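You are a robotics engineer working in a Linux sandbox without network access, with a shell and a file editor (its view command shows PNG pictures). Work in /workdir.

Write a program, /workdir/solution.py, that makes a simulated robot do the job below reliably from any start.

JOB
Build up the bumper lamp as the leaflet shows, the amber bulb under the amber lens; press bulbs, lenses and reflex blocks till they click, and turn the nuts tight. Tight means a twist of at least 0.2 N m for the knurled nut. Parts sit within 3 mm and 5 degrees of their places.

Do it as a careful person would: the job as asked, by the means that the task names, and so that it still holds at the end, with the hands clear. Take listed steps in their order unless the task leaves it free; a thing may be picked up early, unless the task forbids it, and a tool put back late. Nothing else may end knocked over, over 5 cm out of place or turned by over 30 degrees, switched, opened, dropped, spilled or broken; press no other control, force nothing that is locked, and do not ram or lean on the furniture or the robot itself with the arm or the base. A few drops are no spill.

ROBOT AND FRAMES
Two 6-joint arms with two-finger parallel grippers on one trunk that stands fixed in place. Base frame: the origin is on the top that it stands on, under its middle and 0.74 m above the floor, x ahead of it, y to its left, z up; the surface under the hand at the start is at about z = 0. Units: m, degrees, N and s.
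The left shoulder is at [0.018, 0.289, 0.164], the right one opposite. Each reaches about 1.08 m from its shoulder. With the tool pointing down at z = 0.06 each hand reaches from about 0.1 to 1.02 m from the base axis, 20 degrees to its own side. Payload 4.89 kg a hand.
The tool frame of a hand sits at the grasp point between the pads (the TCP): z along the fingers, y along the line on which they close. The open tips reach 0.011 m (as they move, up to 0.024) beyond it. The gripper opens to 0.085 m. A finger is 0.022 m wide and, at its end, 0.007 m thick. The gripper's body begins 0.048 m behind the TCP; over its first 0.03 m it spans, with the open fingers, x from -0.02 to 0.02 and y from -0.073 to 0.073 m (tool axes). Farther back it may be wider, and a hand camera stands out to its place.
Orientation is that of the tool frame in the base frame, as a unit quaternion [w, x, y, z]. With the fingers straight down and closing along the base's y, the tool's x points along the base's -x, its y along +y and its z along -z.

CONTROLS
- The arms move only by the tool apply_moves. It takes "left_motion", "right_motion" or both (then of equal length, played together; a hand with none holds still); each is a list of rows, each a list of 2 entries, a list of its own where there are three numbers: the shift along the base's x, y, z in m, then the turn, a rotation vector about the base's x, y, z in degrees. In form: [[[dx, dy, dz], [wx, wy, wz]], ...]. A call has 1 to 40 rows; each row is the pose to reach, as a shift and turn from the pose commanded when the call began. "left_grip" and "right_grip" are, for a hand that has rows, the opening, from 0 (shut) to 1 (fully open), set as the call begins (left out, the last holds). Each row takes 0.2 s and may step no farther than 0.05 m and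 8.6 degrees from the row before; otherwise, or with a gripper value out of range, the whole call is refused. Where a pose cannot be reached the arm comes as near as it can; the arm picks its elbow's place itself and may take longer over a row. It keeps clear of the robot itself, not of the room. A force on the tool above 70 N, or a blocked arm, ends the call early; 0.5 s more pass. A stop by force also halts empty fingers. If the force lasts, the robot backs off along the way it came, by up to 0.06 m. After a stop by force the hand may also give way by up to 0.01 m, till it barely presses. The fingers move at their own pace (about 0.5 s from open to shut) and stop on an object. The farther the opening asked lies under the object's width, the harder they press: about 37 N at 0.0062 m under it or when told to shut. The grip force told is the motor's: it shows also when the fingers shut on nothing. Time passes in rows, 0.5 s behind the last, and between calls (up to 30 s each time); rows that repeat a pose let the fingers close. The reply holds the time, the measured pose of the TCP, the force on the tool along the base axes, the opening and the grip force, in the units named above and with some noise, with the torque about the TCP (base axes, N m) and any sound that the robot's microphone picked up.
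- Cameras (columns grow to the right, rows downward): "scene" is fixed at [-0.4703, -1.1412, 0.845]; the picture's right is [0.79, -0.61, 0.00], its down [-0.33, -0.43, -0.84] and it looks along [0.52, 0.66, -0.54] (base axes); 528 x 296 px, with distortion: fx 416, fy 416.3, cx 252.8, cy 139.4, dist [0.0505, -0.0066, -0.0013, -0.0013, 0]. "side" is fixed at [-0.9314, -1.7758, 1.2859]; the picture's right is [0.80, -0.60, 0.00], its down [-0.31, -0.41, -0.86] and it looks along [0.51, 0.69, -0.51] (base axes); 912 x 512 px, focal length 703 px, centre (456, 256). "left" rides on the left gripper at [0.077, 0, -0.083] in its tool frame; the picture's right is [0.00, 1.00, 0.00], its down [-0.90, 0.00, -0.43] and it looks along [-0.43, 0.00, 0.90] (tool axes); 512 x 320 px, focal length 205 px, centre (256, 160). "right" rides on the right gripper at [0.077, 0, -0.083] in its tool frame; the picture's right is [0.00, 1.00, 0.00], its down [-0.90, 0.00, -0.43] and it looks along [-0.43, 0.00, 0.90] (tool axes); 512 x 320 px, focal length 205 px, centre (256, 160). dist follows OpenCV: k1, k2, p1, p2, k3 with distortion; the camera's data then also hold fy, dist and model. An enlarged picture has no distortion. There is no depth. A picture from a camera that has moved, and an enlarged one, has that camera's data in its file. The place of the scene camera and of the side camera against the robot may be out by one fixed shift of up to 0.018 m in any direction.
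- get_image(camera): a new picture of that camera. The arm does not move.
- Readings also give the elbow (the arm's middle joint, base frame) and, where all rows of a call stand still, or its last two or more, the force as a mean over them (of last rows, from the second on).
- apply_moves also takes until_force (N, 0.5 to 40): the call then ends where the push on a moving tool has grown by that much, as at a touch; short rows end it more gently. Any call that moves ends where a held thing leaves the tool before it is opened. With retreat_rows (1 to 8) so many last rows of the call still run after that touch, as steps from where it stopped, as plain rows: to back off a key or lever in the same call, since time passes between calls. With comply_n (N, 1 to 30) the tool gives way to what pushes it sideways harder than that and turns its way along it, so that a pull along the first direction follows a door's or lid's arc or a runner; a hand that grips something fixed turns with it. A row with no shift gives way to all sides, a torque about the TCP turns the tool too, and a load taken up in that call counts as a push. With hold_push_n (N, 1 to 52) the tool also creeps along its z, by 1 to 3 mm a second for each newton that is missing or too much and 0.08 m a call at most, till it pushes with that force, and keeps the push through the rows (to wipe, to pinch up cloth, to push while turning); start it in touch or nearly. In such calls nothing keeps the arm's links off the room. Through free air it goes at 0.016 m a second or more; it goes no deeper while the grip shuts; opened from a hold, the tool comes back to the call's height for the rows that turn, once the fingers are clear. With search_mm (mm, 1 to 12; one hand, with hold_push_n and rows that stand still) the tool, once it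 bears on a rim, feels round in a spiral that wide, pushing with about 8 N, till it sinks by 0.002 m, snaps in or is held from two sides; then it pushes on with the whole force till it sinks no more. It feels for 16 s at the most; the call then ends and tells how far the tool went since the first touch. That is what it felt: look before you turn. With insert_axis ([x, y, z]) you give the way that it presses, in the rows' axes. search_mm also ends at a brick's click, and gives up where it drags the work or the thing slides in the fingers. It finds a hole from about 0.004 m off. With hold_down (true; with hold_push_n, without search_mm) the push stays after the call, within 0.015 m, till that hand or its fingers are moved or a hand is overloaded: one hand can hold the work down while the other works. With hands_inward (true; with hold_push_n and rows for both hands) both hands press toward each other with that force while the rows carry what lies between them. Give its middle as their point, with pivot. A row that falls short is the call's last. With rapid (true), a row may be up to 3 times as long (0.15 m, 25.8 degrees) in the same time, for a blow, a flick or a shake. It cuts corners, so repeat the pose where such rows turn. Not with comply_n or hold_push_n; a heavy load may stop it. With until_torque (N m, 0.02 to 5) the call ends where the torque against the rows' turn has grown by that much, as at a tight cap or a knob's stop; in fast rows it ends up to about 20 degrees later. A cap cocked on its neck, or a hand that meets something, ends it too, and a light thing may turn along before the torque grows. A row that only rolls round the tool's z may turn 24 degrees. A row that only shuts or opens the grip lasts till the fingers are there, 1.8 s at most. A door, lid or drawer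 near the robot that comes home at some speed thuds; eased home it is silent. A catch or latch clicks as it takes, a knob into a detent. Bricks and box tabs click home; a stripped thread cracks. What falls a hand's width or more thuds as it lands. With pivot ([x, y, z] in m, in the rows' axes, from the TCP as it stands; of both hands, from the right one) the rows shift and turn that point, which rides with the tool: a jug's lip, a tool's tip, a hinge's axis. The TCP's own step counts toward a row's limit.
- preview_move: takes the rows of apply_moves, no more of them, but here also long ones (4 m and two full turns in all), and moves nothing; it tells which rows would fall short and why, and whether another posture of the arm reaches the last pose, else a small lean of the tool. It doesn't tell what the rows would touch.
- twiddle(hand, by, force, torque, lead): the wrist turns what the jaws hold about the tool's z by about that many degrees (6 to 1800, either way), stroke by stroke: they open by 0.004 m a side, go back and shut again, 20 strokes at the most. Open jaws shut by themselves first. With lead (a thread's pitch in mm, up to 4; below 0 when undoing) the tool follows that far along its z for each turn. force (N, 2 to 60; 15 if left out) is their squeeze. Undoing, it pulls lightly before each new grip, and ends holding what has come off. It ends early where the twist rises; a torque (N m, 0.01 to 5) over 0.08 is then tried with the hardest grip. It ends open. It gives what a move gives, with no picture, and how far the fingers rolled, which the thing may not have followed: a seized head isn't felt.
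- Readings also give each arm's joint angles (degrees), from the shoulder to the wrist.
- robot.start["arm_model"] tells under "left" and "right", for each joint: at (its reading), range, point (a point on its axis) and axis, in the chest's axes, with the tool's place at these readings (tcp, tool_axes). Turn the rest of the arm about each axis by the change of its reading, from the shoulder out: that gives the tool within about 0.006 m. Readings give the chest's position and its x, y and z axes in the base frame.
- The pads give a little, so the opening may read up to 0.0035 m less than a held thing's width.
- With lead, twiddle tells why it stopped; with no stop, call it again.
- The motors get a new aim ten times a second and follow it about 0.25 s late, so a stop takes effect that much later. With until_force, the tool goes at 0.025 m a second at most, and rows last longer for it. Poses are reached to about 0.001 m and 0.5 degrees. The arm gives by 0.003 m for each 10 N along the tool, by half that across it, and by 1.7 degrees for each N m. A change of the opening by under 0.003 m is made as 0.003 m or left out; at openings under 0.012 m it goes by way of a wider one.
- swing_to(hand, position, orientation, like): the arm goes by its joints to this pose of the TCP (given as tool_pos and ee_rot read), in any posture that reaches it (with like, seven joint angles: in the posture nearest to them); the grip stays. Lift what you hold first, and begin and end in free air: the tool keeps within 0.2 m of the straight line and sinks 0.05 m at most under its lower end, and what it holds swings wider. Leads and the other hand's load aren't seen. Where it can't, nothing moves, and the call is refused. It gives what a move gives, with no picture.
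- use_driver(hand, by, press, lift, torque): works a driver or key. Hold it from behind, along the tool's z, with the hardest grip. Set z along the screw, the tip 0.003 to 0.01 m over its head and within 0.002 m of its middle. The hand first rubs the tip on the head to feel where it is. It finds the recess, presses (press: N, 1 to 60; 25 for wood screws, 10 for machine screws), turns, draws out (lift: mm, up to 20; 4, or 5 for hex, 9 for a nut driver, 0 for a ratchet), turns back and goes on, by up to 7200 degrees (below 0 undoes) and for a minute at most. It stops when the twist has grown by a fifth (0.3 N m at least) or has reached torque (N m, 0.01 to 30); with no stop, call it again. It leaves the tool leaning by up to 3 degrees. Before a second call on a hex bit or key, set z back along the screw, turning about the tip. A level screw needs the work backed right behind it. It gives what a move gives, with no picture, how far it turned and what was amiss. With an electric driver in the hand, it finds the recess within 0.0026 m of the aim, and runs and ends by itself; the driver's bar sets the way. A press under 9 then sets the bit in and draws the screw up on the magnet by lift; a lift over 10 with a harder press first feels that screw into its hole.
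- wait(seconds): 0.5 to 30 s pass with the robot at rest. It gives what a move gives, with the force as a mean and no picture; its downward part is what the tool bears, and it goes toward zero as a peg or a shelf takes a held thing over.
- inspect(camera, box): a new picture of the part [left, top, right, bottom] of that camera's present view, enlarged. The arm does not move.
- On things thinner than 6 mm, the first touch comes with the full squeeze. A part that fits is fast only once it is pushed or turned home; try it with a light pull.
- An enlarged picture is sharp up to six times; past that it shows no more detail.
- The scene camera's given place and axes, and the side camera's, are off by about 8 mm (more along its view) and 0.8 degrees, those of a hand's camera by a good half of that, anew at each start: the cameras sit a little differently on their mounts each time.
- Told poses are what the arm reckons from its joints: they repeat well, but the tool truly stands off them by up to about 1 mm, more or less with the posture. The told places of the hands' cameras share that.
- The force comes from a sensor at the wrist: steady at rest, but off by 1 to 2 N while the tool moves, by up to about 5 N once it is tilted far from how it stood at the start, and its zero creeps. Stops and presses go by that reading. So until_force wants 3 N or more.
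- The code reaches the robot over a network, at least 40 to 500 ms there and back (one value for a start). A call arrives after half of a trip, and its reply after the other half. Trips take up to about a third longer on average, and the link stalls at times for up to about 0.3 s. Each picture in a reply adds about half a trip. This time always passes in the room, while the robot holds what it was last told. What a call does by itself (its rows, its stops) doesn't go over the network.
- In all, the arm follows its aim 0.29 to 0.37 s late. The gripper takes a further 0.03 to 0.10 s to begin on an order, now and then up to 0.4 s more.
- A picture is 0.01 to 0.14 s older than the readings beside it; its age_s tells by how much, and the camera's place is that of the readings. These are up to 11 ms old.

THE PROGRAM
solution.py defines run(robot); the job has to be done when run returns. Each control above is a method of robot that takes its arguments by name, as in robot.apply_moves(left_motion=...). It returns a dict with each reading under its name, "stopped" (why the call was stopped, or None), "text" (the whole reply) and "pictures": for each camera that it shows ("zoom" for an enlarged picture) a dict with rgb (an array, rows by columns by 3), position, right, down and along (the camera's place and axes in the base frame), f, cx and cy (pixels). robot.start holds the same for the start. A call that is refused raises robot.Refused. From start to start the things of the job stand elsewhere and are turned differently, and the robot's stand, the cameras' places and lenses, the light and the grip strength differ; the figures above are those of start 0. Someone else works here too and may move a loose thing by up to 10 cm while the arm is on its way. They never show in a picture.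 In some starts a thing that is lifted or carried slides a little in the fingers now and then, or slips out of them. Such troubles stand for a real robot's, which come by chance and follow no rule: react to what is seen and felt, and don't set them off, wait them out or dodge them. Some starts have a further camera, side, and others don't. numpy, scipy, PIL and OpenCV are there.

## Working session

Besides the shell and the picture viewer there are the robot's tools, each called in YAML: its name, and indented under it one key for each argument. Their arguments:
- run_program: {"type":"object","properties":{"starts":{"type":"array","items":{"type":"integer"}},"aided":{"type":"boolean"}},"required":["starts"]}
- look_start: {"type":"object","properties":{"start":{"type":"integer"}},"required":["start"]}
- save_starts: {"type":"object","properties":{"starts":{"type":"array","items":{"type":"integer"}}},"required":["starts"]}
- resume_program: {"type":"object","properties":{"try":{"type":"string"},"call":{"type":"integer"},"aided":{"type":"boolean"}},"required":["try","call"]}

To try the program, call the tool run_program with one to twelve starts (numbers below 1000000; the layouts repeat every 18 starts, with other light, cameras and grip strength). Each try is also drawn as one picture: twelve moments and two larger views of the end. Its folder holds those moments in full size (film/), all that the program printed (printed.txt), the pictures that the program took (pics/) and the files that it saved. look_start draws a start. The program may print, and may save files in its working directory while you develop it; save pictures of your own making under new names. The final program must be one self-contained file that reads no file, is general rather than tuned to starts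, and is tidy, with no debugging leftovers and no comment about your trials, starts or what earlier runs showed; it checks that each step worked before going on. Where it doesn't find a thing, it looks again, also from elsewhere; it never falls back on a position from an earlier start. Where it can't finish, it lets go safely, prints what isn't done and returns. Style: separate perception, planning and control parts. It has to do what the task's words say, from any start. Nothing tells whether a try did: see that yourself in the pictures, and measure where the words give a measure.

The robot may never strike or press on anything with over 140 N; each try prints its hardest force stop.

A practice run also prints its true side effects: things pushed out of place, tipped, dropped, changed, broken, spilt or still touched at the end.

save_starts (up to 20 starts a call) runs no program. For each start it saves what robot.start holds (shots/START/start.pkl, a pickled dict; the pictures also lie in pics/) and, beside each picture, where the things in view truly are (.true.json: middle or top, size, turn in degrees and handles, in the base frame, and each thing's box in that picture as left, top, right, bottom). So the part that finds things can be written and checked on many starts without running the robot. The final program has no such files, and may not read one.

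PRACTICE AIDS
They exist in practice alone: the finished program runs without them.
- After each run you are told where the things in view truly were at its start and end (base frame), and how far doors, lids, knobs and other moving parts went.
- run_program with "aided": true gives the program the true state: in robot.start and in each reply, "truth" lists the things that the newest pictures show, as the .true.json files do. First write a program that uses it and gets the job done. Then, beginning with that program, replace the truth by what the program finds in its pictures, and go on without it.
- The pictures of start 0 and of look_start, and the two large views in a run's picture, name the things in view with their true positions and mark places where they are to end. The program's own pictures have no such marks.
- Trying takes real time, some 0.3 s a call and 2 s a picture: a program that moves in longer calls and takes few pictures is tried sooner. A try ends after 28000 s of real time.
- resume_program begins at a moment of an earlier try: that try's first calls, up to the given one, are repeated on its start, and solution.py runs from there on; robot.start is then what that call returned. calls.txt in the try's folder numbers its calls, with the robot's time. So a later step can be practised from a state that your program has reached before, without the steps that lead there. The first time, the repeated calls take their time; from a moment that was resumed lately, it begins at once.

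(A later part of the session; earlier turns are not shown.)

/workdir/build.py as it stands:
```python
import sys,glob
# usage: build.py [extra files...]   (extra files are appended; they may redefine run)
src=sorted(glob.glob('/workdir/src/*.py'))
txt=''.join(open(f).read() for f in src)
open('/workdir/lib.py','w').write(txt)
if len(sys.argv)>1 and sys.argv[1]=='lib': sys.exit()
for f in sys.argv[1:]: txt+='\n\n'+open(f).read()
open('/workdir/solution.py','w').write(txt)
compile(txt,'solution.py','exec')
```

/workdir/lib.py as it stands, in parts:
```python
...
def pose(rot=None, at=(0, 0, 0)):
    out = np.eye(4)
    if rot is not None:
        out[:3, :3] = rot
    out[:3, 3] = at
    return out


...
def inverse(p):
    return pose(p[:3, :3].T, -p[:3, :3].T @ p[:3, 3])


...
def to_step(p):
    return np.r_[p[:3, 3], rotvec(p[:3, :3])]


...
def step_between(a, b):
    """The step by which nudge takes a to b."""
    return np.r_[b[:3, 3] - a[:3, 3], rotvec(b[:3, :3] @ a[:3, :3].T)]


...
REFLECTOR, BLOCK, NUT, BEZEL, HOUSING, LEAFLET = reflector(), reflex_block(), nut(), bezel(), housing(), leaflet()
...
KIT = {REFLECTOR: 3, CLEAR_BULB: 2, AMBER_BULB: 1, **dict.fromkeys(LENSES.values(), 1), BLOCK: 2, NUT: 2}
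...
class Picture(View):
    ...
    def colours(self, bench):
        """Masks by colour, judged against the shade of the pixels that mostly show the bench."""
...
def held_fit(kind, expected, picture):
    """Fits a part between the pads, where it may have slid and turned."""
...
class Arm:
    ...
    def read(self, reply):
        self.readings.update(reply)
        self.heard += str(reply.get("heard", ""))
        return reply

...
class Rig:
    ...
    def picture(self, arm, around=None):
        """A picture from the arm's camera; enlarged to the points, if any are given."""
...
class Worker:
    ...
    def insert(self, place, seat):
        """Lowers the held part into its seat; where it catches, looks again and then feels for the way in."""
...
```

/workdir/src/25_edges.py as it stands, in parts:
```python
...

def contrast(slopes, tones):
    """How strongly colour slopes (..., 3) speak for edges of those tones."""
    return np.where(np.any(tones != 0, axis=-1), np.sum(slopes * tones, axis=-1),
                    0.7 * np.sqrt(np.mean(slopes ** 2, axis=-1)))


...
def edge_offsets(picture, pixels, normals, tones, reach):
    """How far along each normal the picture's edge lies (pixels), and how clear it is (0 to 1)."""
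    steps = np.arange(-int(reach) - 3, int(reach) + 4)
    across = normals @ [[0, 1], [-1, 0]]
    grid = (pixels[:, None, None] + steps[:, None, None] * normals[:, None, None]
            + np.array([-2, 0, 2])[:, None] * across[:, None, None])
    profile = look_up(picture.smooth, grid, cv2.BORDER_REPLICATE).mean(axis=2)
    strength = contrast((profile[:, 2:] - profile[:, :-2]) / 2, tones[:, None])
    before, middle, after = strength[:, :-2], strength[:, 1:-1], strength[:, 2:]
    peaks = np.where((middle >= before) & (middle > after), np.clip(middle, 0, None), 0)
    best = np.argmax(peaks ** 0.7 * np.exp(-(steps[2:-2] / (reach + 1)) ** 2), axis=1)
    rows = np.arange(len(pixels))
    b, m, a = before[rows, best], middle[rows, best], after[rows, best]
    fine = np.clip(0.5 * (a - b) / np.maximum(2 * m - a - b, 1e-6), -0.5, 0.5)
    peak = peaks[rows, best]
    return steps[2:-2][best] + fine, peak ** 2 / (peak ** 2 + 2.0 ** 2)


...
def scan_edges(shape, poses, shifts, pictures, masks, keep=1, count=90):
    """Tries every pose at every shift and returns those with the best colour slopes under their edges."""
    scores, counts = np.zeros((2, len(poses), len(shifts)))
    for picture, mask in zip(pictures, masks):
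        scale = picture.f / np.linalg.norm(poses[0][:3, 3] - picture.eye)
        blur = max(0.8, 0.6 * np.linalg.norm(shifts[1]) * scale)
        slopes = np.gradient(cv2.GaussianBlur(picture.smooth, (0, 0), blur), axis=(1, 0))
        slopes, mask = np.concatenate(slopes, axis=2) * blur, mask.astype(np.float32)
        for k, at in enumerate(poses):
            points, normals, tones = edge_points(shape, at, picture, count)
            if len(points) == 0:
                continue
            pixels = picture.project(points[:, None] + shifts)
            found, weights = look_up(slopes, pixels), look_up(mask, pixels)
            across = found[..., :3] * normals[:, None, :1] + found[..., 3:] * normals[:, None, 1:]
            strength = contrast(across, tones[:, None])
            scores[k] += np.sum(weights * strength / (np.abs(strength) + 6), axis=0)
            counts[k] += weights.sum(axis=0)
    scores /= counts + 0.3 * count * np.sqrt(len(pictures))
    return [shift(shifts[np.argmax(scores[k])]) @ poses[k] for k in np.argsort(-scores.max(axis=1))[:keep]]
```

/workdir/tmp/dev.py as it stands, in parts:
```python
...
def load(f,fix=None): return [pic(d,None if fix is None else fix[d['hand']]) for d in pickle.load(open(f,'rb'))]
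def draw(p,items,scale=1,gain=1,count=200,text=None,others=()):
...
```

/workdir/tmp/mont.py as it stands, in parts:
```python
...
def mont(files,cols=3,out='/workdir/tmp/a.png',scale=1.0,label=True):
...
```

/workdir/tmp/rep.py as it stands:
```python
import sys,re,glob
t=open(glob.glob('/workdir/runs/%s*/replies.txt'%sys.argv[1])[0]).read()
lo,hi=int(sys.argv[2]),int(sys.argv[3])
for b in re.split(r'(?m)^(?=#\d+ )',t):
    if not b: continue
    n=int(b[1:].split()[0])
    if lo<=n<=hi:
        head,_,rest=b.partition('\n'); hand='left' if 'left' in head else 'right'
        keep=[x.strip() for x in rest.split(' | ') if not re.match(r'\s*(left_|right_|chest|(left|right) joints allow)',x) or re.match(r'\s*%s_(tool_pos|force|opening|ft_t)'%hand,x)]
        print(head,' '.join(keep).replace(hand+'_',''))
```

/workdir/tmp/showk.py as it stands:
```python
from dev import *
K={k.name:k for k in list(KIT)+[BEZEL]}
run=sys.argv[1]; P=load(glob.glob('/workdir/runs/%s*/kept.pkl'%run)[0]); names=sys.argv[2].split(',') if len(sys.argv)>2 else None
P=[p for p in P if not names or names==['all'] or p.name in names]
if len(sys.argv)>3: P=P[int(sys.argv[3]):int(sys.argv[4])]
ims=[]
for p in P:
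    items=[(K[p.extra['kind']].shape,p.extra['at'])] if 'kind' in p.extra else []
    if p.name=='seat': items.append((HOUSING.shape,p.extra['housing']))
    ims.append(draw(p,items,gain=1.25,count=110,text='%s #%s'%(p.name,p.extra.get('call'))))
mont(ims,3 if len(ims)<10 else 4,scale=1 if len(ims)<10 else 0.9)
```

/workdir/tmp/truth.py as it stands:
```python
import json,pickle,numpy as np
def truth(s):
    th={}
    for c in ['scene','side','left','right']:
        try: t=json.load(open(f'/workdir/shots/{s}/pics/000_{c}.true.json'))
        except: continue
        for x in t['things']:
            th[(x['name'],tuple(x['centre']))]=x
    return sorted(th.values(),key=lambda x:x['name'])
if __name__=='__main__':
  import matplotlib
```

```bash
cd /workdir/tmp && cat ../runs/017_start7/log.txt; python3 showk.py 017 all
```

```text
   0 #209 leg amber bulb right True 4.23 [-17.5 0.0 21.2 -0.0 130.0 -0.0] [250.0 13.6 50.7 -0.0 0.1 -90.1]
   3 #211 refit amber bulb 0.04865 0.8625 [6.3 7.6 -0.0 -2.0 -0.3 15.9]
   3 #211 LOST the amber bulb is not where it was
   7 #214 spot [0.34 0.172 0.012] ((0.85 amber bulb 0.97))
   8 #214 leg amber bulb left True 3.775 [-4.2 15.3 23.8 87.9 115.2 -32.0] [250.0 13.6 50.7 -0.0 0.1 -90.1]
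  20 #219 refit amber bulb 0.9158 0.9208 [0.0 -1.1 0.1 0.8 -1.3 -0.3]
  22 #221 down False [0.8 -0.3 -0.3 0.1 0.1 -0.2]
  24 #222 shut 0.0192 0.02
  31 #225 in hand 0.8344 0.5833 [2.6 -0.2 -0.3 -1.3 -2.4 -1.4]
  31 #225 housing 0.7273 0.05 [0.0 -0.1 -0.2 -0.0 -0.0 0.0]
  34 #227 entry [-0.2 0.4 11.1 -0.1 0.0 -0.1]
  37 #228 inserted False [0.2 0.1 6.1 0.2 0.1 0.1] 
  39 #230 in hand 0.8637 0.5875 [0.1 -0.2 -0.3 -0.4 0.3 -0.2]
  39 #230 housing 0 0 [0.0 0.0 0.0 0.0 0.0 0.0]
  41 #232 entry [0.3 -0.1 11.2 0.0 -0.1 0.0]
  45 #233 inserted False [0.6 0.3 0.3 -0.1 -0.1 0.2] 
  53 #238 seated 0.8414 0.6792 [0.4 0.0 1.0 0.4 0.0 0.1]
  56 #240 touch [-0.0 -0.0 0.3 0.0 0.0 0.3]
  60 #241 press 25 [-0.1 -0.5 0.3 -0.1 -0.2 -0.3] 
  65 #242 press 40 [-0.0 -0.3 -1.1 -0.3 -0.3 -0.2] snap
  66 #243 STATE None
  69 #245 refit white lens 0.8317 0.9958 [-0.1 -0.6 -0.1 -0.1 -0.0 0.5]
  69 #245 ripple white lens -1 0.0007932
  72 #245 leg white lens left False 22.17 [0.0 19.0 -0.0 69.3 69.3 -69.3] [80.0 -160.0 21.6 65.2 75.2 75.2]
  76 #247 refit white lens 0.6541 1 [0.7 -1.0 -0.7 0.1 0.0 0.1]
  78 #249 down False [-0.4 0.2 0.3 -0.0 -0.0 -0.4]
  79 #250 shut 0.0602 0.06
  84 #253 in hand 0.7373 0.8875 [1.7 -1.2 -1.9 -0.2 1.8 -0.2]
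  88 #255 set down True [0.0 0.0 1.8 0.1 -0.2 0.2]
  91 #257 leg white lens right False 11.3 [0.0 12.2 14.6 104.1 104.1 -37.9] [80.0 -140.0 26.5 0.0 0.0 90.0]
 105 #262 refit white lens 0.6856 1 [-0.1 1.3 -1.1 0.0 -0.1 0.1]
 107 #264 down False [-0.1 0.1 -0.5 -0.1 -0.2 -0.3]
 108 #265 shut 0.0602 0.06
 116 #268 in hand 0.5859 0.7667 [-2.6 -0.0 3.0 -0.2 2.8 -0.1]
 121 #270 set down True [0.1 0.6 0.8 0.0 0.0 0.2]
 122 #272 leg white lens right True 0.3236 [-0.0 0.0 22.2 0.0 180.0 0.0] [249.9 -114.4 50.5 -0.0 0.1 -90.1]
 125 #274 refit white lens 0.6916 1 [-2.0 2.1 -0.3 -0.0 0.0 -0.5]
 128 #276 down False [0.3 0.3 -0.5 -0.3 -0.4 -0.1]
 129 #277 shut 0.0432 0.0432
 139 #281 in hand 0.8219 0.7458 [2.6 -0.3 -1.2 -0.0 0.2 0.5]
 139 #281 housing 0.7247 0.0625 [-0.0 0.0 -0.1 0.0 -0.0 -0.0]
 144 #284 entry [0.2 -0.0 10.2 0.1 0.2 -0.0]
 149 #285 inserted False [-0.4 0.3 1.7 0.3 -0.1 -0.0] 
 153 #289 seated 0.9722 0.6333 [0.1 -0.4 2.2 -0.0 0.1 0.4]
 156 #291 touch [0.3 0.4 1.6 0.2 0.3 0.1]
 159 #292 press 25 [0.1 0.5 0.4 0.3 0.0 -0.2] snap
 161 #293 STATE None
 165 #296 refit red lens 0.8939 0.8708 [-1.0 1.0 -1.2 -0.1 -0.5 0.4]
 165 #296 ripple red lens 1 0.1577
 167 #296 leg red lens right False 13.19 [0.0 15.6 10.9 94.2 94.2 -49.0] [380.0 -360.0 26.5 0.0 0.0 180.0]
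 173 #299 refit red lens 0.6776 1 [0.7 0.3 -0.2 0.0 0.0 0.1]
 175 #301 down False [-0.1 -0.4 0.2 0.4 -0.1 -0.1]
 176 #302 shut 0.0602 0.06
 183 #305 in hand 0.7912 0.7708 [2.4 0.2 -1.1 0.2 -6.8 0.5]
 186 #307 set down True [0.4 -0.4 3.8 0.3 -0.0 0.0]
 188 #309 leg red lens right True 0.4256 [-0.0 0.0 22.2 180.0 -0.0 0.0] [250.0 -50.4 50.6 0.1 0.0 89.9]
 191 #311 refit red lens 0.8382 1 [1.3 -2.2 -0.8 0.0 0.2 0.1]
 192 #313 down False [-0.1 -0.3 -0.6 0.1 -0.1 -0.3]
 194 #314 shut 0.0429 0.0432
 200 #317 in hand 0.7219 0.7458 [0.9 0.3 -1.0 0.1 0.3 0.0]
 200 #317 housing 0.7138 0.0875 [0.1 0.0 -0.0 -0.0 0.0 -0.0]
 204 #320 entry [0.1 0.5 10.2 -0.0 0.4 0.0]
 208 #321 inserted False [0.4 -0.5 1.3 0.2 -0.1 0.0] 
 214 #326 seated 0.9172 0.4375 [-0.1 0.2 0.7 0.0 -0.9 0.1]
 217 #328 touch [0.4 -0.1 1.6 0.2 -0.1 0.4]
 220 #329 press 25 [0.5 -0.1 0.5 0.1 -0.3 -0.1] snap
 221 #330 STATE None
 229 #334 refit amber lens 0.8841 0.8792 [-0.7 1.0 -1.7 -0.1 0.1 0.1]
 229 #334 ripple amber lens 1 0.02555
 231 #334 leg amber lens right False 11.55 [0.0 12.2 14.6 104.1 104.1 -37.9] [380.0 -360.0 26.5 0.0 0.0 180.0]
 235 #336 refit amber lens 0.6846 1 [0.7 -0.4 -0.0 0.0 -0.1 0.0]
 237 #338 down False [-0.0 0.1 0.0 -0.1 0.2 -0.2]
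 237 #339 shut 0.0602 0.06
 246 #343 in hand 0.8553 0.8 [0.1 0.3 0.7 0.2 -2.4 -0.0]
 249 #345 set down True [0.0 -0.1 1.1 -0.2 -0.2 -0.1]
 251 #347 leg amber lens right True 0.5029 [-0.0 0.0 22.2 180.0 -0.0 0.0] [250.0 13.6 50.7 0.1 0.0 89.9]
 253 #349 refit amber lens 0.8618 1 [0.7 -2.0 -0.8 0.1 0.2 0.0]
 255 #351 down False [0.1 -0.0 -0.5 0.2 -0.1 0.3]
 256 #352 shut 0.0429 0.0432
 262 #355 in hand 0.851 0.7833 [1.2 0.0 1.3 0.3 0.9 -0.0]
 262 #355 housing 0.4906 0.1292 [0.0 0.0 -0.0 -0.0 0.0 0.0]
 266 #358 entry [0.3 0.5 9.3 -0.0 0.0 -0.3]
 269 #359 inserted False [0.1 0.2 1.4 0.4 -0.0 0.1] 
 276 #364 seated 0.8887 0.4417 [-0.1 0.7 0.8 0.6 -0.5 0.0]
 279 #366 touch [0.4 0.2 1.6 0.0 0.1 0.1]
 283 #367 press 25 [0.8 0.7 1.6 -0.0 0.0 -0.4] 
 287 #368 press 40 [-0.1 -0.3 0.5 0.2 -0.3 -0.3] snap
 288 #369 STATE None
 292 #371 refit reflex block 0.8766 1 [-0.1 0.8 -0.5 -0.2 -0.0 -0.0]
 292 #371 ripple reflex block 1 0.1278
 292 #371 leg reflex block left True 1.823 [5.0 0.0 23.2 0.0 180.0 0.0] [249.9 -159.4 37.0 -0.0 0.1 -90.1]
 306 #375 refit reflex block 0.9733 1 [-0.3 -0.9 1.2 0.1 0.1 0.1]
 308 #377 down False [-0.3 0.7 0.4 0.1 -0.1 -0.0]
 309 #378 shut 0.0429 0.0432
 317 #382 in hand 0.9797 0.7583 [-0.8 -0.1 1.2 -0.0 -0.4 0.0]
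 317 #382 housing 0.6659 0.1 [-0.0 -0.1 -0.0 0.0 0.0 -0.0]
 323 #385 entry [-0.3 -0.7 9.7 -0.3 -0.1 -0.4]
 326 #386 inserted False [0.1 -0.5 1.6 0.0 0.1 0.1] 
 334 #391 seated 0.9429 0.6958 [0.0 -0.2 2.5 1.2 -0.3 0.3]
 337 #393 touch [0.7 -0.3 0.9 -0.1 0.1 -0.0]
 341 #394 press 25 [0.7 -0.9 0.7 0.0 0.0 -0.0] 
 346 #395 press 40 [0.6 -0.5 -0.5 -0.1 0.1 -0.0] snap
 348 #396 STATE None
 362 #400 refit reflex block 0.9731 1 [-0.8 0.1 0.2 0.2 0.3 0.2]
 362 #400 ripple reflex block 1 0.1319
 362 #400 leg reflex block right True 1.112 [-5.0 0.0 23.2 0.0 180.0 0.0] [250.1 58.6 37.3 -0.0 0.1 -90.1]
 364 #402 refit reflex block 0.8263 1 [-0.2 -0.1 0.1 0.0 -0.2 -0.0]
 366 #404 down False [-0.1 -0.3 0.0 0.3 -0.1 0.2]
 368 #405 shut 0.0429 0.0432
 375 #408 in hand 0.6016 0.7625 [17.3 0.5 2.0 0.1 -18.6 0.1]
 375 #408 housing 0.6026 0.1833 [-0.0 0.1 -0.0 -0.0 0.0 -0.0]
 379 #410 inserted True [0.2 2.0 49.6 0.5 -0.1 0.0] 
 381 #412 in hand 0.8064 0.6583 [-3.2 0.0 6.0 -0.0 -9.3 -0.1]
 381 #412 housing 0.7672 0.1083 [-0.0 0.3 -0.0 -0.0 -0.0 0.0]
 386 #414 inserted True [-0.3 1.6 34.7 0.2 -0.0 0.0] 
 395 #415 searched [0.4 9.0 3.7 -5.7 1.1 -0.9] 
 397 #417 in hand 0.7492 0.6708 [1.1 -0.2 -0.2 -0.1 -1.1 0.1]
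 397 #417 housing 0.6834 0.07083 [-0.0 0.2 -0.1 -0.0 -0.0 0.0]
 403 #419 inserted True [0.5 1.7 33.8 0.4 -0.0 0.1] pop
 419 #420 searched [0.2 7.8 1.3 -2.1 -0.4 -1.1] pop
 423 #424 seated 0.6691 0.6917 [0.1 1.5 2.1 0.6 -0.3 -0.6]
 426 #426 touch [0.1 0.4 5.4 -0.1 0.2 -0.4]
 430 #427 press 25 [0.1 0.5 5.3 -0.0 0.1 0.2] pop
 434 #428 press 40 [0.0 0.3 5.2 0.3 -0.1 0.1] pop
 438 #429 press 52 [-0.2 0.3 4.7 0.4 -0.5 -0.1] pop
```

View /workdir/tmp/a.png

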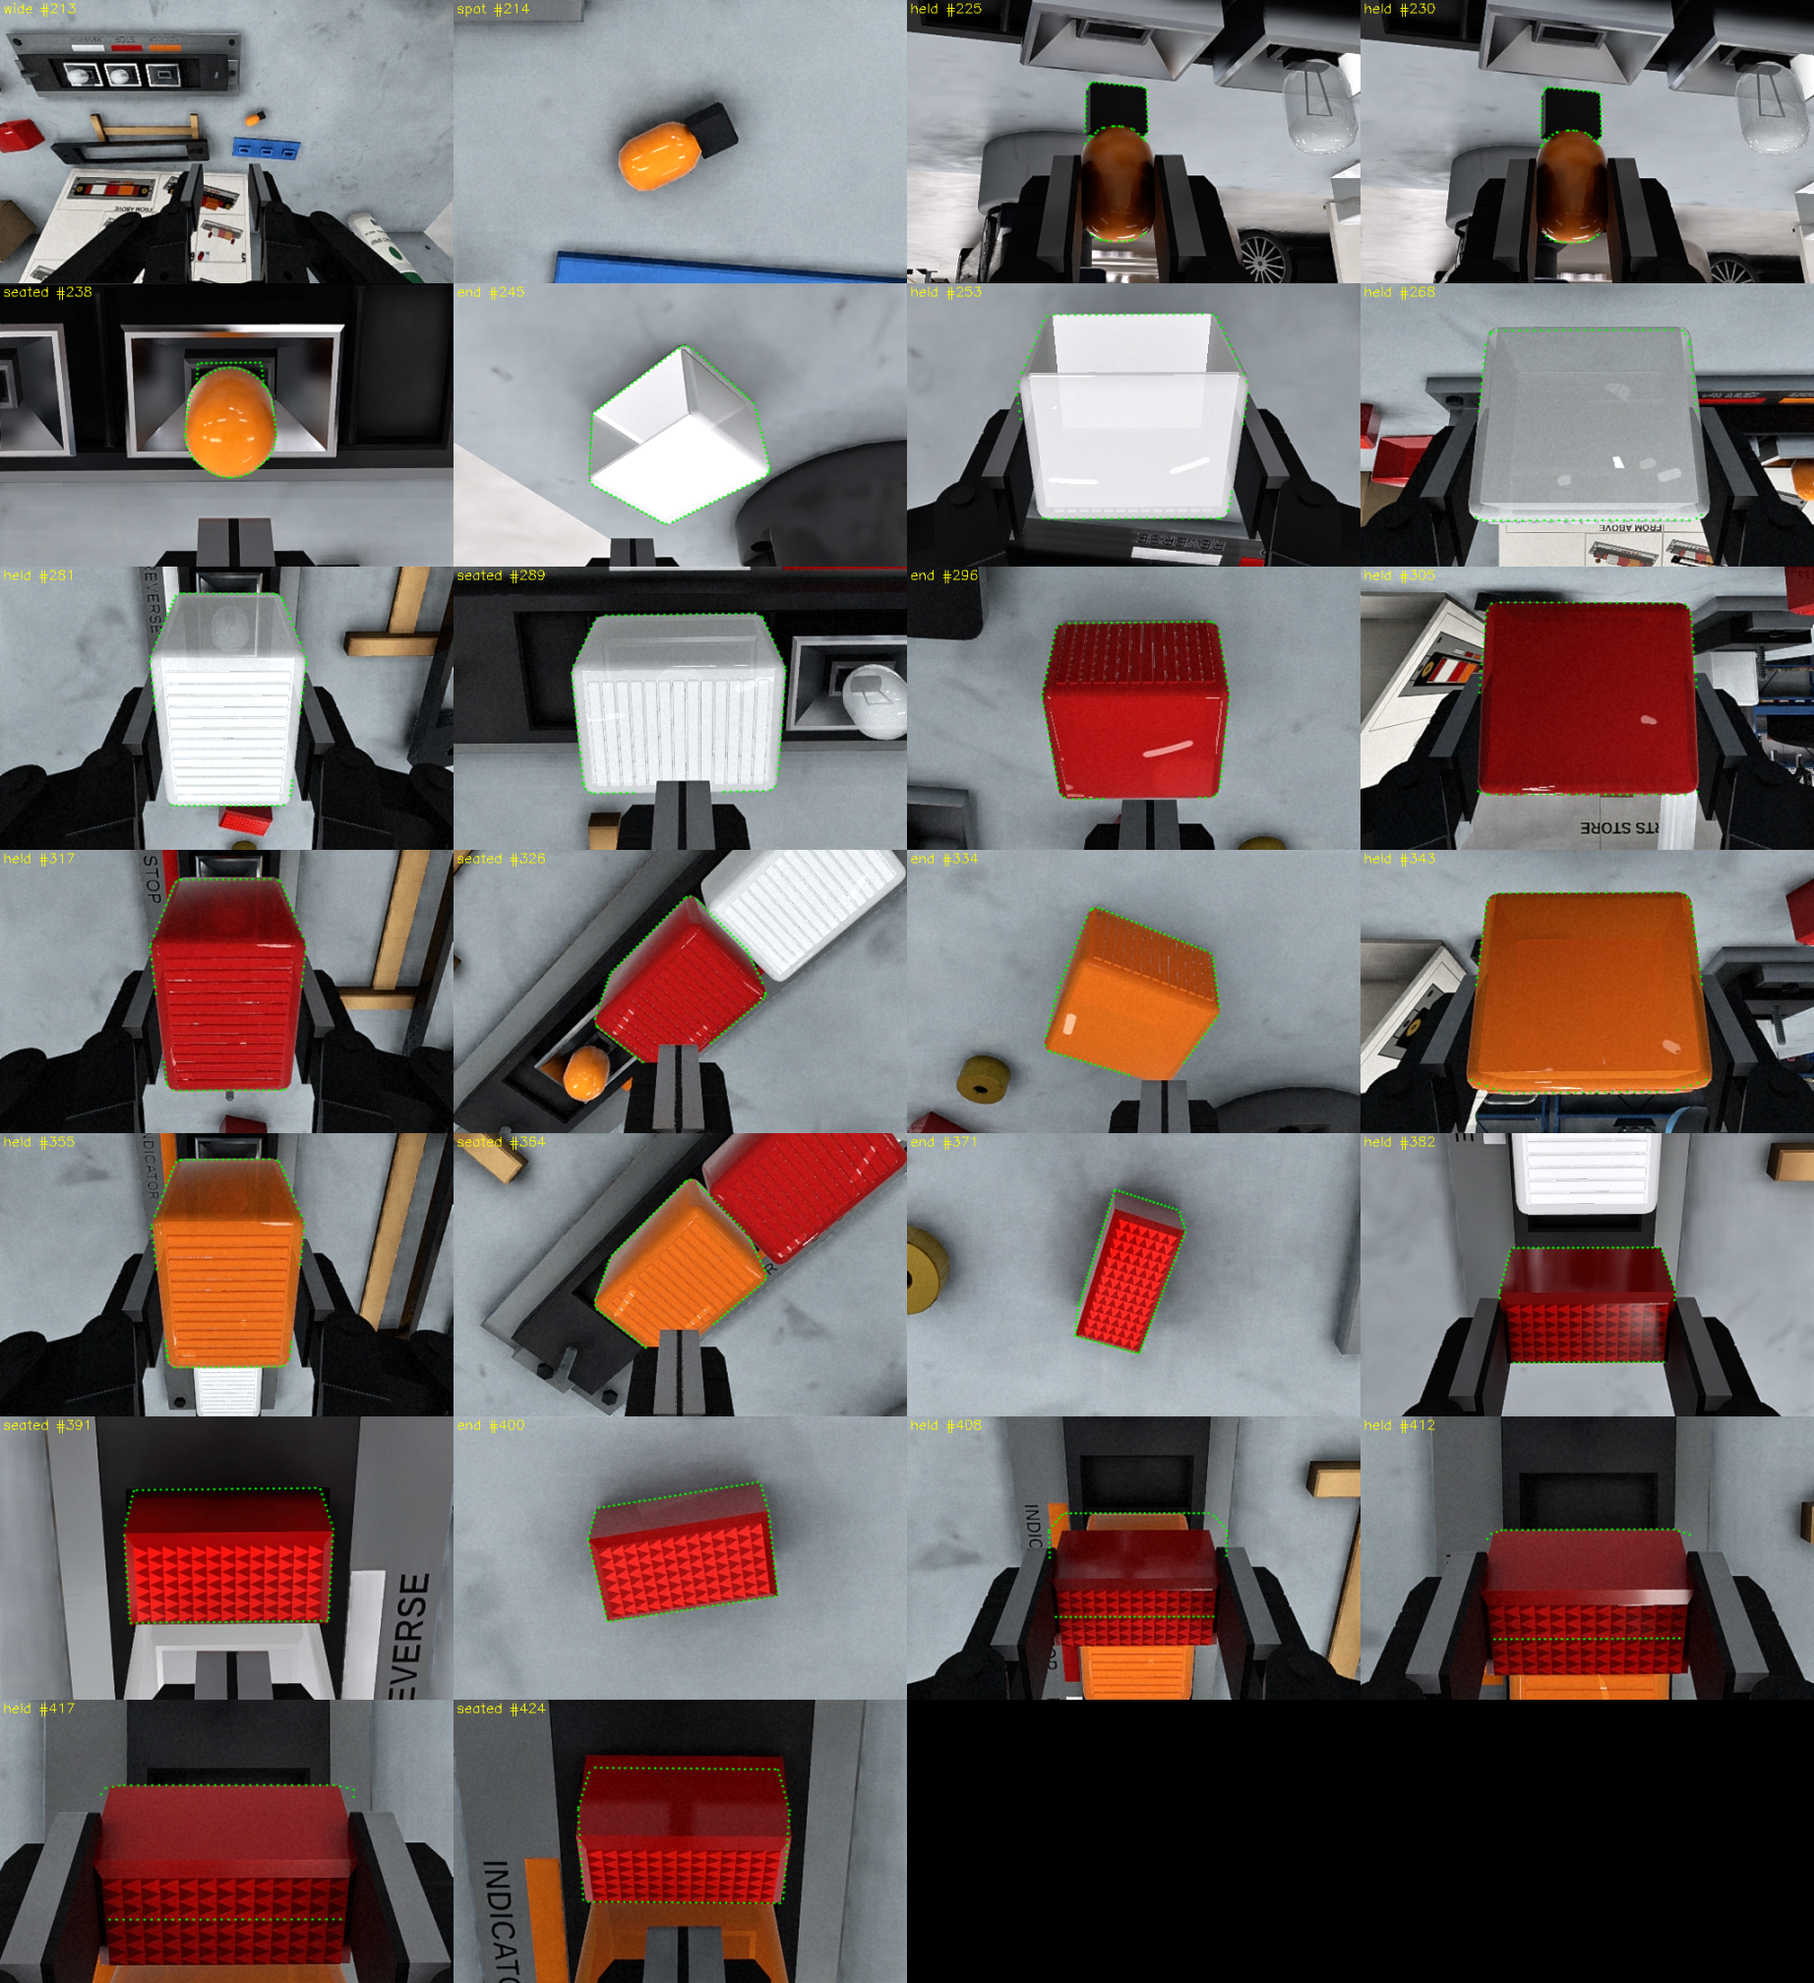

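```bash
cd /workdir && cat tmp/dimfit.py tmp/mont.py; cd tmp; python3 rep.py 017 226 233;  python3 rep.py 017 409 430 | cut -c1-330
```

```text
from dev import *
def observe(s,at,p,reach,count=300):
    pts,n,t=edge_points(s,at,p,count); m=p.shows(pts); pts,n,t=pts[m],n[m],t[m]
    if len(pts)==0: return np.zeros((0,2)),np.zeros((0,2)),np.zeros(0),np.zeros((0,3))
    u=p.project(pts); o,c=edge_offsets(p,u,n,t,max(2,reach*np.median(p.scale(pts))))
    return u+o[:,None]*n,n,c,pts
def segs(s,at,p):
    a,b,n1,n2,_,_=s.edges.transpose(1,0,2); eye=carry(inverse(at),p.eye)
    f1,f2=[np.sum((eye-a)*n,1)>0 for n in(n1,n2)]; m=(f1!=f2)|(s.creases&f1)
    return p.project(carry(at,a[m])),p.project(carry(at,b[m]))
def dist(u0,q,n,A,B):
    d=B-A; L=np.linalg.norm(d,axis=1)+1e-9; d=d/L[:,None]
    off=u0[:,None]-A; t=np.clip(np.sum(off*d,2),0,L); D=np.linalg.norm(off-t[...,None]*d,axis=2)+20*np.abs(n@d.T)
    k=np.argmin(D,1); nn=d[k]@[[0,1],[-1,0]]; nn*=np.sign(np.sum(nn*n,1))[:,None]
    return np.sum((q-A[k])*nn,1)
def dimfit(make,D,free,P,poses,prior_fn,x0,pose_fn,reaches=(1.5,1,.6,.5,.5)):
    """pose_fn(x,i)->object pose for picture i"""
    x=np.r_[[D[k] for k in free],x0].astype(float); nf=len(free); d0=x[:nf].copy()
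    for reach in reaches:
        s=make({**D,**dict(zip(free,x[:nf]))})
        obs=[observe(s,pose_fn(x[nf:],i),p,reach*MM) for i,p in enumerate(P)]
        u0=[p.project(o[3]) for p,o in zip(P,obs)]
        def res(x):
            s=make({**D,**dict(zip(free,x[:nf]))}); r=[]
            for i,(p,(q,n,c,_)) in enumerate(zip(P,obs)):
                if len(q): r.append(dist(u0[i],q,n,*segs(s,pose_fn(x[nf:],i),p))*np.sqrt(c))
            return np.concatenate(r+[prior_fn(x[nf:]),(x[:nf]-d0)/3])
        r0=res(x); J=np.array([(res(x+1e-2*e)-r0)/1e-2 for e in np.eye(len(x))]).T
        npri=len(prior_fn(x[nf:]))+nf; dx=np.zeros(len(x))
        for w in (3,1.5,1,.7,.5,.5):
            r=r0+J@dx; W=1/(1+(r/(w*max(reach,.5)*2))**2)**2; W[-npri:]=1
            dx=-np.linalg.solve(J.T@(J*W[:,None]),J.T@(W*r0))
        x=x+dx
        print(reach,'median %.2f'%np.median(np.abs(r[:-npri])),{k:round(float(v),2) for k,v in zip(free,x)})
    return {**D,**dict(zip(free,x[:nf]))},x[nf:]
import sys,cv2,numpy as np,os
def mont(files,cols=3,out='/workdir/tmp/a.png',scale=1.0,label=True):
    ims=[]
    for f in files:
        im=cv2.imread(f) if isinstance(f,str) else f
        if scale!=1: im=cv2.resize(im,None,fx=scale,fy=scale,interpolation=cv2.INTER_CUBIC if scale>1 else cv2.INTER_AREA)
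        if label and isinstance(f,str): cv2.putText(im,os.path.basename(f)[:-4],(3,14),0,0.5,(0,255,255),1)
        ims.append(im)
    H=max(i.shape[0] for i in ims);W=max(i.shape[1] for i in ims)
    rows=(len(ims)+cols-1)//cols
    o=np.zeros((rows*H,cols*W,3),np.uint8)
    for k,i in enumerate(ims): o[k//cols*H:k//cols*H+i.shape[0],k%cols*W:k%cols*W+i.shape[1]]=i
    cv2.imwrite(out,o)
if __name__=='__main__':
    mont(sys.argv[4:],int(sys.argv[2]),sys.argv[1],float(sys.argv[3]))
#226 apply_moves {'left_motion': 1} time_s: 527.7 tool_pos: [0.263, 0.0154, 0.1024] force: [-1.4, 0.9, -0.3] ft_torque: [-0.08, -0.07, 0.21] opening: 0.0192
#227 apply_moves {'left_motion': 1} time_s: 528.8 tool_pos: [0.2632, 0.0171, 0.087] force: [-1.2, 0.6, 0.1] ft_torque: [-0.05, -0.13, 0.19] opening: 0.0192
#228 apply_moves {'left_motion': 14, 'until_force': 10} time_s: 531.6 tool_pos: [0.2636, 0.0168, 0.082] force: [-0.8, 1.0, -0.2] ft_torque: [-0.09, -0.06, 0.21] opening: 0.0192 stopped in row 10 (left hand): the force on the tool changed by as much as was asked; the commanded pose now lies on the row's line, as far along as the tool got
#229 apply_moves {'left_motion': 1} time_s: 532.7 tool_pos: [0.2628, 0.0163, 0.1029] force: [-1.3, 0.7, -0.7] ft_torque: [-0.07, -0.04, 0.17] opening: 0.0192
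#230 inspect {'camera': 'left', 'box': [175, 125, 358, 239]} 
#231 apply_moves {'left_motion': 1} time_s: 534.3 tool_pos: [0.263, 0.0164, 0.1019] force: [-1.3, 0.5, -0.5] ft_torque: [-0.05, -0.06, 0.15] opening: 0.0192
#232 apply_moves {'left_motion': 1} time_s: 535.4 tool_pos: [0.2634, 0.0163, 0.0869] force: [-1.0, 0.6, 0.3] ft_torque: [-0.05, -0.11, 0.16] opening: 0.0192
#233 apply_moves {'left_motion': 14, 'until_force': 10} time_s: 539.1 tool_pos: [0.2637, 0.0167, 0.076] force: [-0.1, 0.6, 6.1] ft_torque: [-0.09, -0.11, 0.27] opening: 0.0192
#409 apply_moves {'right_motion': 3} time_s: 945.1 tool_pos: [0.2489, 0.0474, 0.1204] force: [0.0, -0.3, -1.0] ft_torque: [0.09, -0.01, 0.03] opening: 0.0429
#410 apply_moves {'right_motion': 11, 'until_force': 10} time_s: 946.9 tool_pos: [0.2494, 0.0495, 0.1059] force: [0.5, 2.6, -2.3] ft_torque: [0.31, -0.02, -0.04] opening: 0.0429 stopped in row 6 (right hand): the force on the tool changed by as much as was asked; the commanded pose now lies on the row's line, as far along as the
#411 apply_moves {'right_motion': 1} time_s: 948.1 tool_pos: [0.249, 0.047, 0.1206] force: [-0.2, -1.0, -1.4] ft_torque: [0.22, -0.07, 0.0] opening: 0.0429
#412 inspect {'camera': 'right', 'box': [175, 138, 335, 238]} 
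#413 apply_moves {'right_motion': 2} time_s: 950.0 tool_pos: [0.2492, 0.0479, 0.1266] force: [0.1, -0.9, -2.2] ft_torque: [0.26, -0.02, 0.03] opening: 0.0429
#414 apply_moves {'right_motion': 11, 'until_force': 10} time_s: 952.5 tool_pos: [0.2489, 0.0492, 0.0978] force: [0.4, 2.4, -1.5] ft_torque: [0.35, -0.07, 0.03] opening: 0.0429 stopped in row 9 (right hand): the force on the tool changed by as much as was asked; the commanded pose now lies on the row's line, as far along as the 
#415 apply_moves {'right_motion': 2, 'hold_push_n': 12, 'search_mm': 4, 'insert_axis': [0, 0, -1]} time_s: 959.3 tool_pos: [0.2496, 0.0566, 0.0668] force: [1.1, 0.5, -0.1] ft_torque: [0.08, 0.03, 0.02] opening: 0.0429 the right tool went since the first touch: [0.0, 0.0072, -0.0304] stopped in row 2 (right hand): it sank and bea
#416 apply_moves {'right_motion': 2} time_s: 960.6 tool_pos: [0.2488, 0.0471, 0.1274] force: [0.5, -0.8, -3.0] ft_torque: [0.3, 0.03, 0.05] opening: 0.0429 heard: pop
#417 inspect {'camera': 'right', 'box': [191, 154, 320, 234]} 
#418 apply_moves {'right_motion': 1} time_s: 962.2 tool_pos: [0.2497, 0.0469, 0.1261] force: [0.2, -1.6, -3.0] ft_torque: [0.39, 0.0, 0.04] opening: 0.0429
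#419 apply_moves {'right_motion': 11, 'until_force': 10} time_s: 964.7 tool_pos: [0.2499, 0.0484, 0.0962] force: [0.3, 1.4, -2.3] ft_torque: [0.39, 0.03, 0.09] opening: 0.0429 stopped in row 9 (right hand): the force on the tool changed by as much as was asked; the commanded pose now lies on the row's line, as far along as the t
#420 apply_moves {'right_motion': 2, 'hold_push_n': 12, 'search_mm': 4, 'insert_axis': [0, 0, -1]} time_s: 973.7 tool_pos: [0.2496, 0.0545, 0.0637] force: [0.3, -1.3, -0.6] ft_torque: [0.24, 0.02, 0.06] opening: 0.0432 the right tool went since the first touch: [-0.0005, 0.0059, -0.0157] stopped in row 2 (right hand): it sank an
#421 apply_moves {'right_motion': 1, 'right_grip': 0.6023529411764705} time_s: 975.0 tool_pos: [0.2496, 0.0545, 0.0636] force: [0.4, -0.7, -1.9] ft_torque: [0.2, 0.01, 0.07] opening: 0.0512
#422 apply_moves {'right_motion': 2} time_s: 976.3 tool_pos: [0.2496, 0.0546, 0.114] force: [0.5, -0.9, -2.7] ft_torque: [0.31, 0.04, 0.04] opening: 0.0512
#423 apply_moves {'right_motion': 6, 'right_grip': 0.0} time_s: 978.5 tool_pos: [0.2501, 0.0596, 0.1142] force: [0.0, 0.1, -0.2] ft_torque: [-0.01, -0.02, 0.03] opening: 0.0
#424 inspect {'camera': 'right', 'box': [195, 125, 313, 199]} 
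#425 apply_moves {'right_motion': 1} time_s: 980.0 tool_pos: [0.2489, 0.0594, 0.0877] force: [0.7, 0.2, 0.3] ft_torque: [0.0, 0.1, 0.03] opening: 0.0
#426 apply_moves {'right_motion': 12, 'until_force': 4} time_s: 982.4 tool_pos: [0.2498, 0.0599, 0.0794] force: [0.5, 0.5, 0.5] ft_torque: [-0.02, 0.01, 0.04] opening: 0.0 stopped in row 9 (right hand): the force on the tool changed by as much as was asked; the commanded pose now lies on the row's line, as far along as the tool 
#427 apply_moves {'right_motion': 26, 'until_force': 25} time_s: 985.6 tool_pos: [0.2498, 0.06, 0.0793] force: [0.5, 0.6, 1.2] ft_torque: [-0.05, 0.07, 0.01] opening: 0.0 stopped in row 12 (right hand): the force on the tool changed by as much as was asked; the commanded pose now lies on the row's line, as far along as the tool 
#428 apply_moves {'right_motion': 26, 'until_force': 40} time_s: 990.0 tool_pos: [0.2497, 0.0598, 0.0792] force: [0.2, 0.0, 1.5] ft_torque: [-0.01, 0.04, 0.01] opening: 0.0 stopped in row 18 (right hand): the force on the tool changed by as much as was asked; the commanded pose now lies on the row's line, as far along as the too
#429 apply_moves {'right_motion': 15, 'hold_push_n': 52} time_s: 994.0 tool_pos: [0.2495, 0.0598, 0.0787] force: [-7.5, -11.1, 53.4] ft_torque: [0.03, 0.22, 0.03] opening: 0.0
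#430 apply_moves {'right_motion': 2} time_s: 995.2 tool_pos: [0.2493, 0.0588, 0.1075] force: [-0.2, 0.7, -0.5] ft_torque: [-0.08, -0.03, 0.01] opening: 0.0
```

```bash
cd /workdir && python3 - <<'E'
p='src/25_edges.py'; s=open(p).read()
s=s.replace('''def contrast(slopes, tones):''','''def hue_apart(slopes, colours, brightness):
    """Colour slopes (..., 3) in which mere shading, even of a coloured face, comes out grey."""
    shading = slopes.mean(axis=-1, keepdims=True)
    return shading + (slopes * colours.mean(axis=-1, keepdims=True) - colours * shading) / (1.5 * brightness + 20)


def contrast(slopes, tones):''')
s=s.replace('''    strength = contrast((profile[:, 2:] - profile[:, :-2]) / 2, tones[:, None])
''','''    slopes = hue_apart((profile[:, 2:] - profile[:, :-2]) / 2, profile[:, 1:-1], profile.mean(axis=(1, 2), keepdims=True))
    strength = contrast(slopes, tones[:, None])
''')
s=s.replace('''        slopes = np.gradient(cv2.GaussianBlur(picture.smooth, (0, 0), blur), axis=(1, 0))
        slopes, mask''','''        image = cv2.GaussianBlur(picture.smooth, (0, 0), blur)
        slopes = [hue_apart(slope, image, image.mean(axis=2, keepdims=True)) for slope in np.gradient(image, axis=(1, 0))]
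        slopes, mask''')
open(p,'w').write(s)
E
python3 build.py lib; cd tmp; cat > held.py <<'E'
from dev import *
K={k.name:k for k in list(KIT)+[BEZEL]}
ims=[]
for run in sys.argv[1].split(','):
  for p in load(glob.glob('/workdir/runs/%s*/kept.pkl'%run)[0]):
    if p.name!='held' or (len(sys.argv)>2 and sys.argv[2] not in p.extra['kind']): continue
    k=K[p.extra['kind']]; t=time.time(); f=held_fit(k,p.extra['start'],p)
    d=to_step(inverse(p.tool)@f.pose@inverse(p.extra['start'])@p.tool)*U
    print(run,p.extra['call'],k.name,'%.2f %.2f'%(f.score,f.seen),d.round(1),'old',(step_between(p.extra['at'],f.pose)*U).round(1),'%.2fs'%(time.time()-t))
    ims.append(draw(p,[(k.shape,f.pose)],gain=1.25,count=110,text='%s %.2f'%(p.extra['call'],f.score)))
mont(ims[:20],4,scale=.8)
E
python3 held.py 017
```

```text
017 225 amber bulb 0.87 0.59 [-0.8  1.4  2.   1.6  1.4  0.5] old [-2.4 -0.9 -0.6  1.8 -3.5 -3.4] 0.22s
017 230 amber bulb 0.87 0.59 [-3.1  1.6  2.2  2.8  3.6  1.7] old [-2.4 -0.9 -0.8  2.  -2.9 -3.5] 0.16s
017 253 white lens 0.74 0.89 [ 1.7 -1.2 -1.9 -0.2  1.8 -0.2] old [ 0.  0. -0. -0.  0. -0.] 0.14s
017 268 white lens 0.59 0.77 [-2.6 -0.   3.  -0.2  2.8 -0.1] old [ 0.  0.  0.  0. -0.  0.] 0.14s
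017 281 white lens 0.82 0.75 [ 2.6 -0.3 -1.2 -0.   0.2  0.5] old [0. 0. 0. 0. 0. 0.] 0.14s
017 305 red lens 0.74 0.77 [ 2.   0.1 -0.5 -0.3 -5.9 -0.2] old [-0.2  0.5 -0.3 -0.9 -0.3  0.8] 0.16s
017 317 red lens 0.80 0.73 [ 0.9  0.3 -0.8  0.1  0.1  0.1] old [ 0.  -0.1 -0.1 -0.2 -0.  -0.1] 0.13s
017 343 amber lens 0.84 0.80 [ 0.   0.3  0.8  0.1 -1.9 -0. ] old [-0.  -0.  -0.1 -0.5  0.   0. ] 0.17s
017 355 amber lens 0.81 0.76 [ 1.1  0.1  2.1 -0.  -0.3  0. ] old [ 0.2 -0.5 -0.7 -1.1 -0.3 -0. ] 0.14s
017 382 reflex block 0.93 0.76 [-0.8 -0.1  0.9  0.  -0.2 -0.1] old [0.  0.1 0.3 0.1 0.  0.1] 0.14s
017 408 reflex block 0.93 0.61 [ 0.2  0.   0.4  0.2  0.8 -0.1] old [-0.5 -9.7 -1.4 19.4  0.   0.1] 0.13s
017 412 reflex block 0.78 0.60 [-13.5  -0.2   1.5   0.2  14.6   0.1] old [-0.3 -3.3  6.3 23.9  0.2 -0.1] 0.13s
017 417 reflex block 0.80 0.60 [-8.4 -0.1 -7.9  0.1 19.   0. ] old [ 0.  -3.6  7.9 20.1  0.1  0.1] 0.14s
```

```bash
cd /workdir/tmp && cat > t.py <<'E'
from dev import *
K={k.name:k for k in list(KIT)+[BEZEL]}
P=load('/workdir/runs/017_start7/kept.pkl')
P=[p for p in P if p.extra['call'] in (245,296,253,343)]
ims=[draw(p,[(K[p.extra['kind']].shape,p.extra['at'])],scale=2.2,count=70)[:, 130:-130] for p in P]
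mont(ims,2)
E
python3 t.py; python3 - <<'E'
import sys; sys.path.insert(0,'/workdir/tmp')
from truth import truth
for s in (0,7):
    for t in truth(s):
        print({k:v for k,v in t.items() if k not in('box',)})
E
```

```text
{'name': 'amber bulb', 'centre': [0.123, 0.023, 0.01], 'size': [0.02, 0.02, 0.042], 'yaw': -84.0, 'tilt': 90, 'foot_top_z': [-0.003, 0.022]}
{'name': 'amber lamp lens', 'centre': [0.261, -0.672, 0.022], 'size': [0.06, 0.043, 0.054], 'yaw': 151.0, 'tilt': 90, 'foot_top_z': [0.0, 0.043]}
{'name': 'chrome reflector', 'centre': [0.157, 0.263, 0.01], 'size': [0.052, 0.035, 0.02], 'yaw': -166.0, 'tilt': 0, 'foot_top_z': [0.0, 0.02]}
{'name': 'chrome reflector', 'centre': [0.413, 0.12, 0.01], 'size': [0.052, 0.035, 0.02], 'yaw': 53.0, 'tilt': 0, 'foot_top_z': [0.0, 0.02]}
{'name': 'clear bulb', 'centre': [0.092, -0.191, 0.01], 'size': [0.02, 0.02, 0.042], 'yaw': 85.0, 'tilt': 90, 'foot_top_z': [-0.003, 0.022]}
{'name': 'clear bulb', 'centre': [0.397, 0.294, 0.01], 'size': [0.02, 0.02, 0.042], 'yaw': -18.0, 'tilt': 90, 'foot_top_z': [-0.003, 0.022]}
{'name': 'knurled nut', 'centre': [0.29, -0.399, 0.008], 'size': [0.026, 0.025, 0.015], 'yaw': 87.0, 'tilt': 0, 'foot_top_z': [0.0, 0.015]}
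{'name': 'knurled nut', 'centre': [0.262, -0.556, 0.008], 'size': [0.026, 0.025, 0.015], 'yaw': 104.0, 'tilt': 0, 'foot_top_z': [0.0, 0.015]}
{'name': 'lamp bezel', 'centre': [0.401, -0.132, 0.015], 'size': [0.336, 0.058, 0.012], 'yaw': 93.0, 'tilt': 11, 'foot_top_z': [0.0, 0.03]}
{'name': 'leaflet', 'centre': [0.607, -0.153, 0.133], 'size': [0.42, 0.193, 0.265], 'yaw': -87.0, 'tilt': 0, 'foot_top_z': [0.0, 0.265]}
{'name': 'parts box', 'centre': [0.645, -0.67, 0.05], 'size': [0.22, 0.12, 0.1], 'yaw': -86.0, 'tilt': 0, 'foot_top_z': [0.0, 0.1]}
{'name': 'red lamp lens', 'centre': [0.451, -0.424, 0.022], 'size': [0.06, 0.043, 0.054], 'yaw': 88.0, 'tilt': 90, 'foot_top_z': [0.0, 0.043]}
{'name': 'red reflex block', 'centre': [0.493, -0.612, 0.013], 'size': [0.022, 0.043, 0.026], 'yaw': 158.0, 'tilt': 0, 'foot_top_z': [0.0, 0.026]}
{'name': 'red reflex block', 'centre': [0.062, -0.575, 0.013], 'size': [0.022, 0.043, 0.026], 'yaw': -34.0, 'tilt': 0, 'foot_top_z': [0.0, 0.026]}
{'name': 'spray can', 'centre': [0.665, 0.41, 0.1], 'size': [0.065, 0.065, 0.2], 'yaw': -96.0, 'tilt': 0, 'foot_top_z': [0.0, 0.2]}
{'name': 'white lamp lens', 'centre': [0.089, -0.272, 0.022], 'size': [0.06, 0.043, 0.054], 'yaw': -62.0, 'tilt': 90, 'foot_top_z': [0.0, 0.043]}
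{'name': 'amber bulb', 'centre': [0.328, 0.114, 0.01], 'size': [0.02, 0.02, 0.042], 'yaw': 34.0, 'tilt': 90, 'foot_top_z': [-0.003, 0.022]}
{'name': 'amber lamp lens', 'centre': [0.231, -0.498, 0.022], 'size': [0.06, 0.043, 0.054], 'yaw': 9.0, 'tilt': 90, 'foot_top_z': [0.0, 0.043]}
{'name': 'chrome reflector', 'centre': [0.32, 0.318, 0.01], 'size': [0.052, 0.035, 0.02], 'yaw': -122.0, 'tilt': 0, 'foot_top_z': [0.0, 0.02]}
{'name': 'chrome reflector', 'centre': [0.042, 0.234, 0.01], 'size': [0.052, 0.035, 0.02], 'yaw': -33.0, 'tilt': 0, 'foot_top_z': [0.0, 0.02]}
{'name': 'chrome reflector', 'centre': [0.139, 0.239, 0.01], 'size': [0.052, 0.035, 0.02], 'yaw': 89.0, 'tilt': 0, 'foot_top_z': [0.0, 0.02]}
{'name': 'clear bulb', 'centre': [0.242, 0.208, 0.01], 'size': [0.02, 0.02, 0.042], 'yaw': -111.0, 'tilt': 90, 'foot_top_z': [-0.003, 0.022]}
{'name': 'clear bulb', 'centre': [0.383, 0.23, 0.012], 'size': [0.02, 0.02, 0.042], 'yaw': 139.0, 'tilt': 100, 'foot_top_z': [-0.004, 0.028]}
{'name': 'knurled nut', 'centre': [0.444, -0.491, 0.008], 'size': [0.026, 0.025, 0.015], 'yaw': -43.0, 'tilt': 0, 'foot_top_z': [0.0, 0.015]}
{'name': 'knurled nut', 'centre': [0.264, -0.39, 0.008], 'size': [0.026, 0.025, 0.015], 'yaw': -52.0, 'tilt': 0, 'foot_top_z': [0.0, 0.015]}
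{'name': 'lamp bezel', 'centre': [0.417, -0.09, 0.015], 'size': [0.336, 0.058, 0.012], 'yaw': 92.0, 'tilt': 11, 'foot_top_z': [0.0, 0.029]}
{'name': 'leaflet', 'centre': [0.575, -0.047, 0.133], 'size': [0.42, 0.193, 0.265], 'yaw': -93.0, 'tilt': 0, 'foot_top_z': [0.0, 0.265]}
{'name': 'parts box', 'centre': [0.645, -0.57, 0.05], 'size': [0.22, 0.12, 0.1], 'yaw': -86.0, 'tilt': 0, 'foot_top_z': [0.0, 0.1]}
{'name': 'red lamp lens', 'centre': [0.372, -0.313, 0.022], 'size': [0.06, 0.043, 0.054], 'yaw': 97.0, 'tilt': 90, 'foot_top_z': [0.0, 0.043]}
{'name': 'red reflex block', 'centre': [0.263, -0.317, 0.013], 'size': [0.022, 0.043, 0.026], 'yaw': -108.0, 'tilt': 0, 'foot_top_z': [0.0, 0.026]}
{'name': 'red reflex block', 'centre': [0.317, -0.585, 0.013], 'size': [0.022, 0.043, 0.026], 'yaw': -170.0, 'tilt': 0, 'foot_top_z': [0.0, 0.026]}
{'name': 'white lamp lens', 'centre': [0.021, -0.267, 0.022], 'size': [0.06, 0.043, 0.054], 'yaw': 8.0, 'tilt': 90, 'foot_top_z': [0.0, 0.043]}
```

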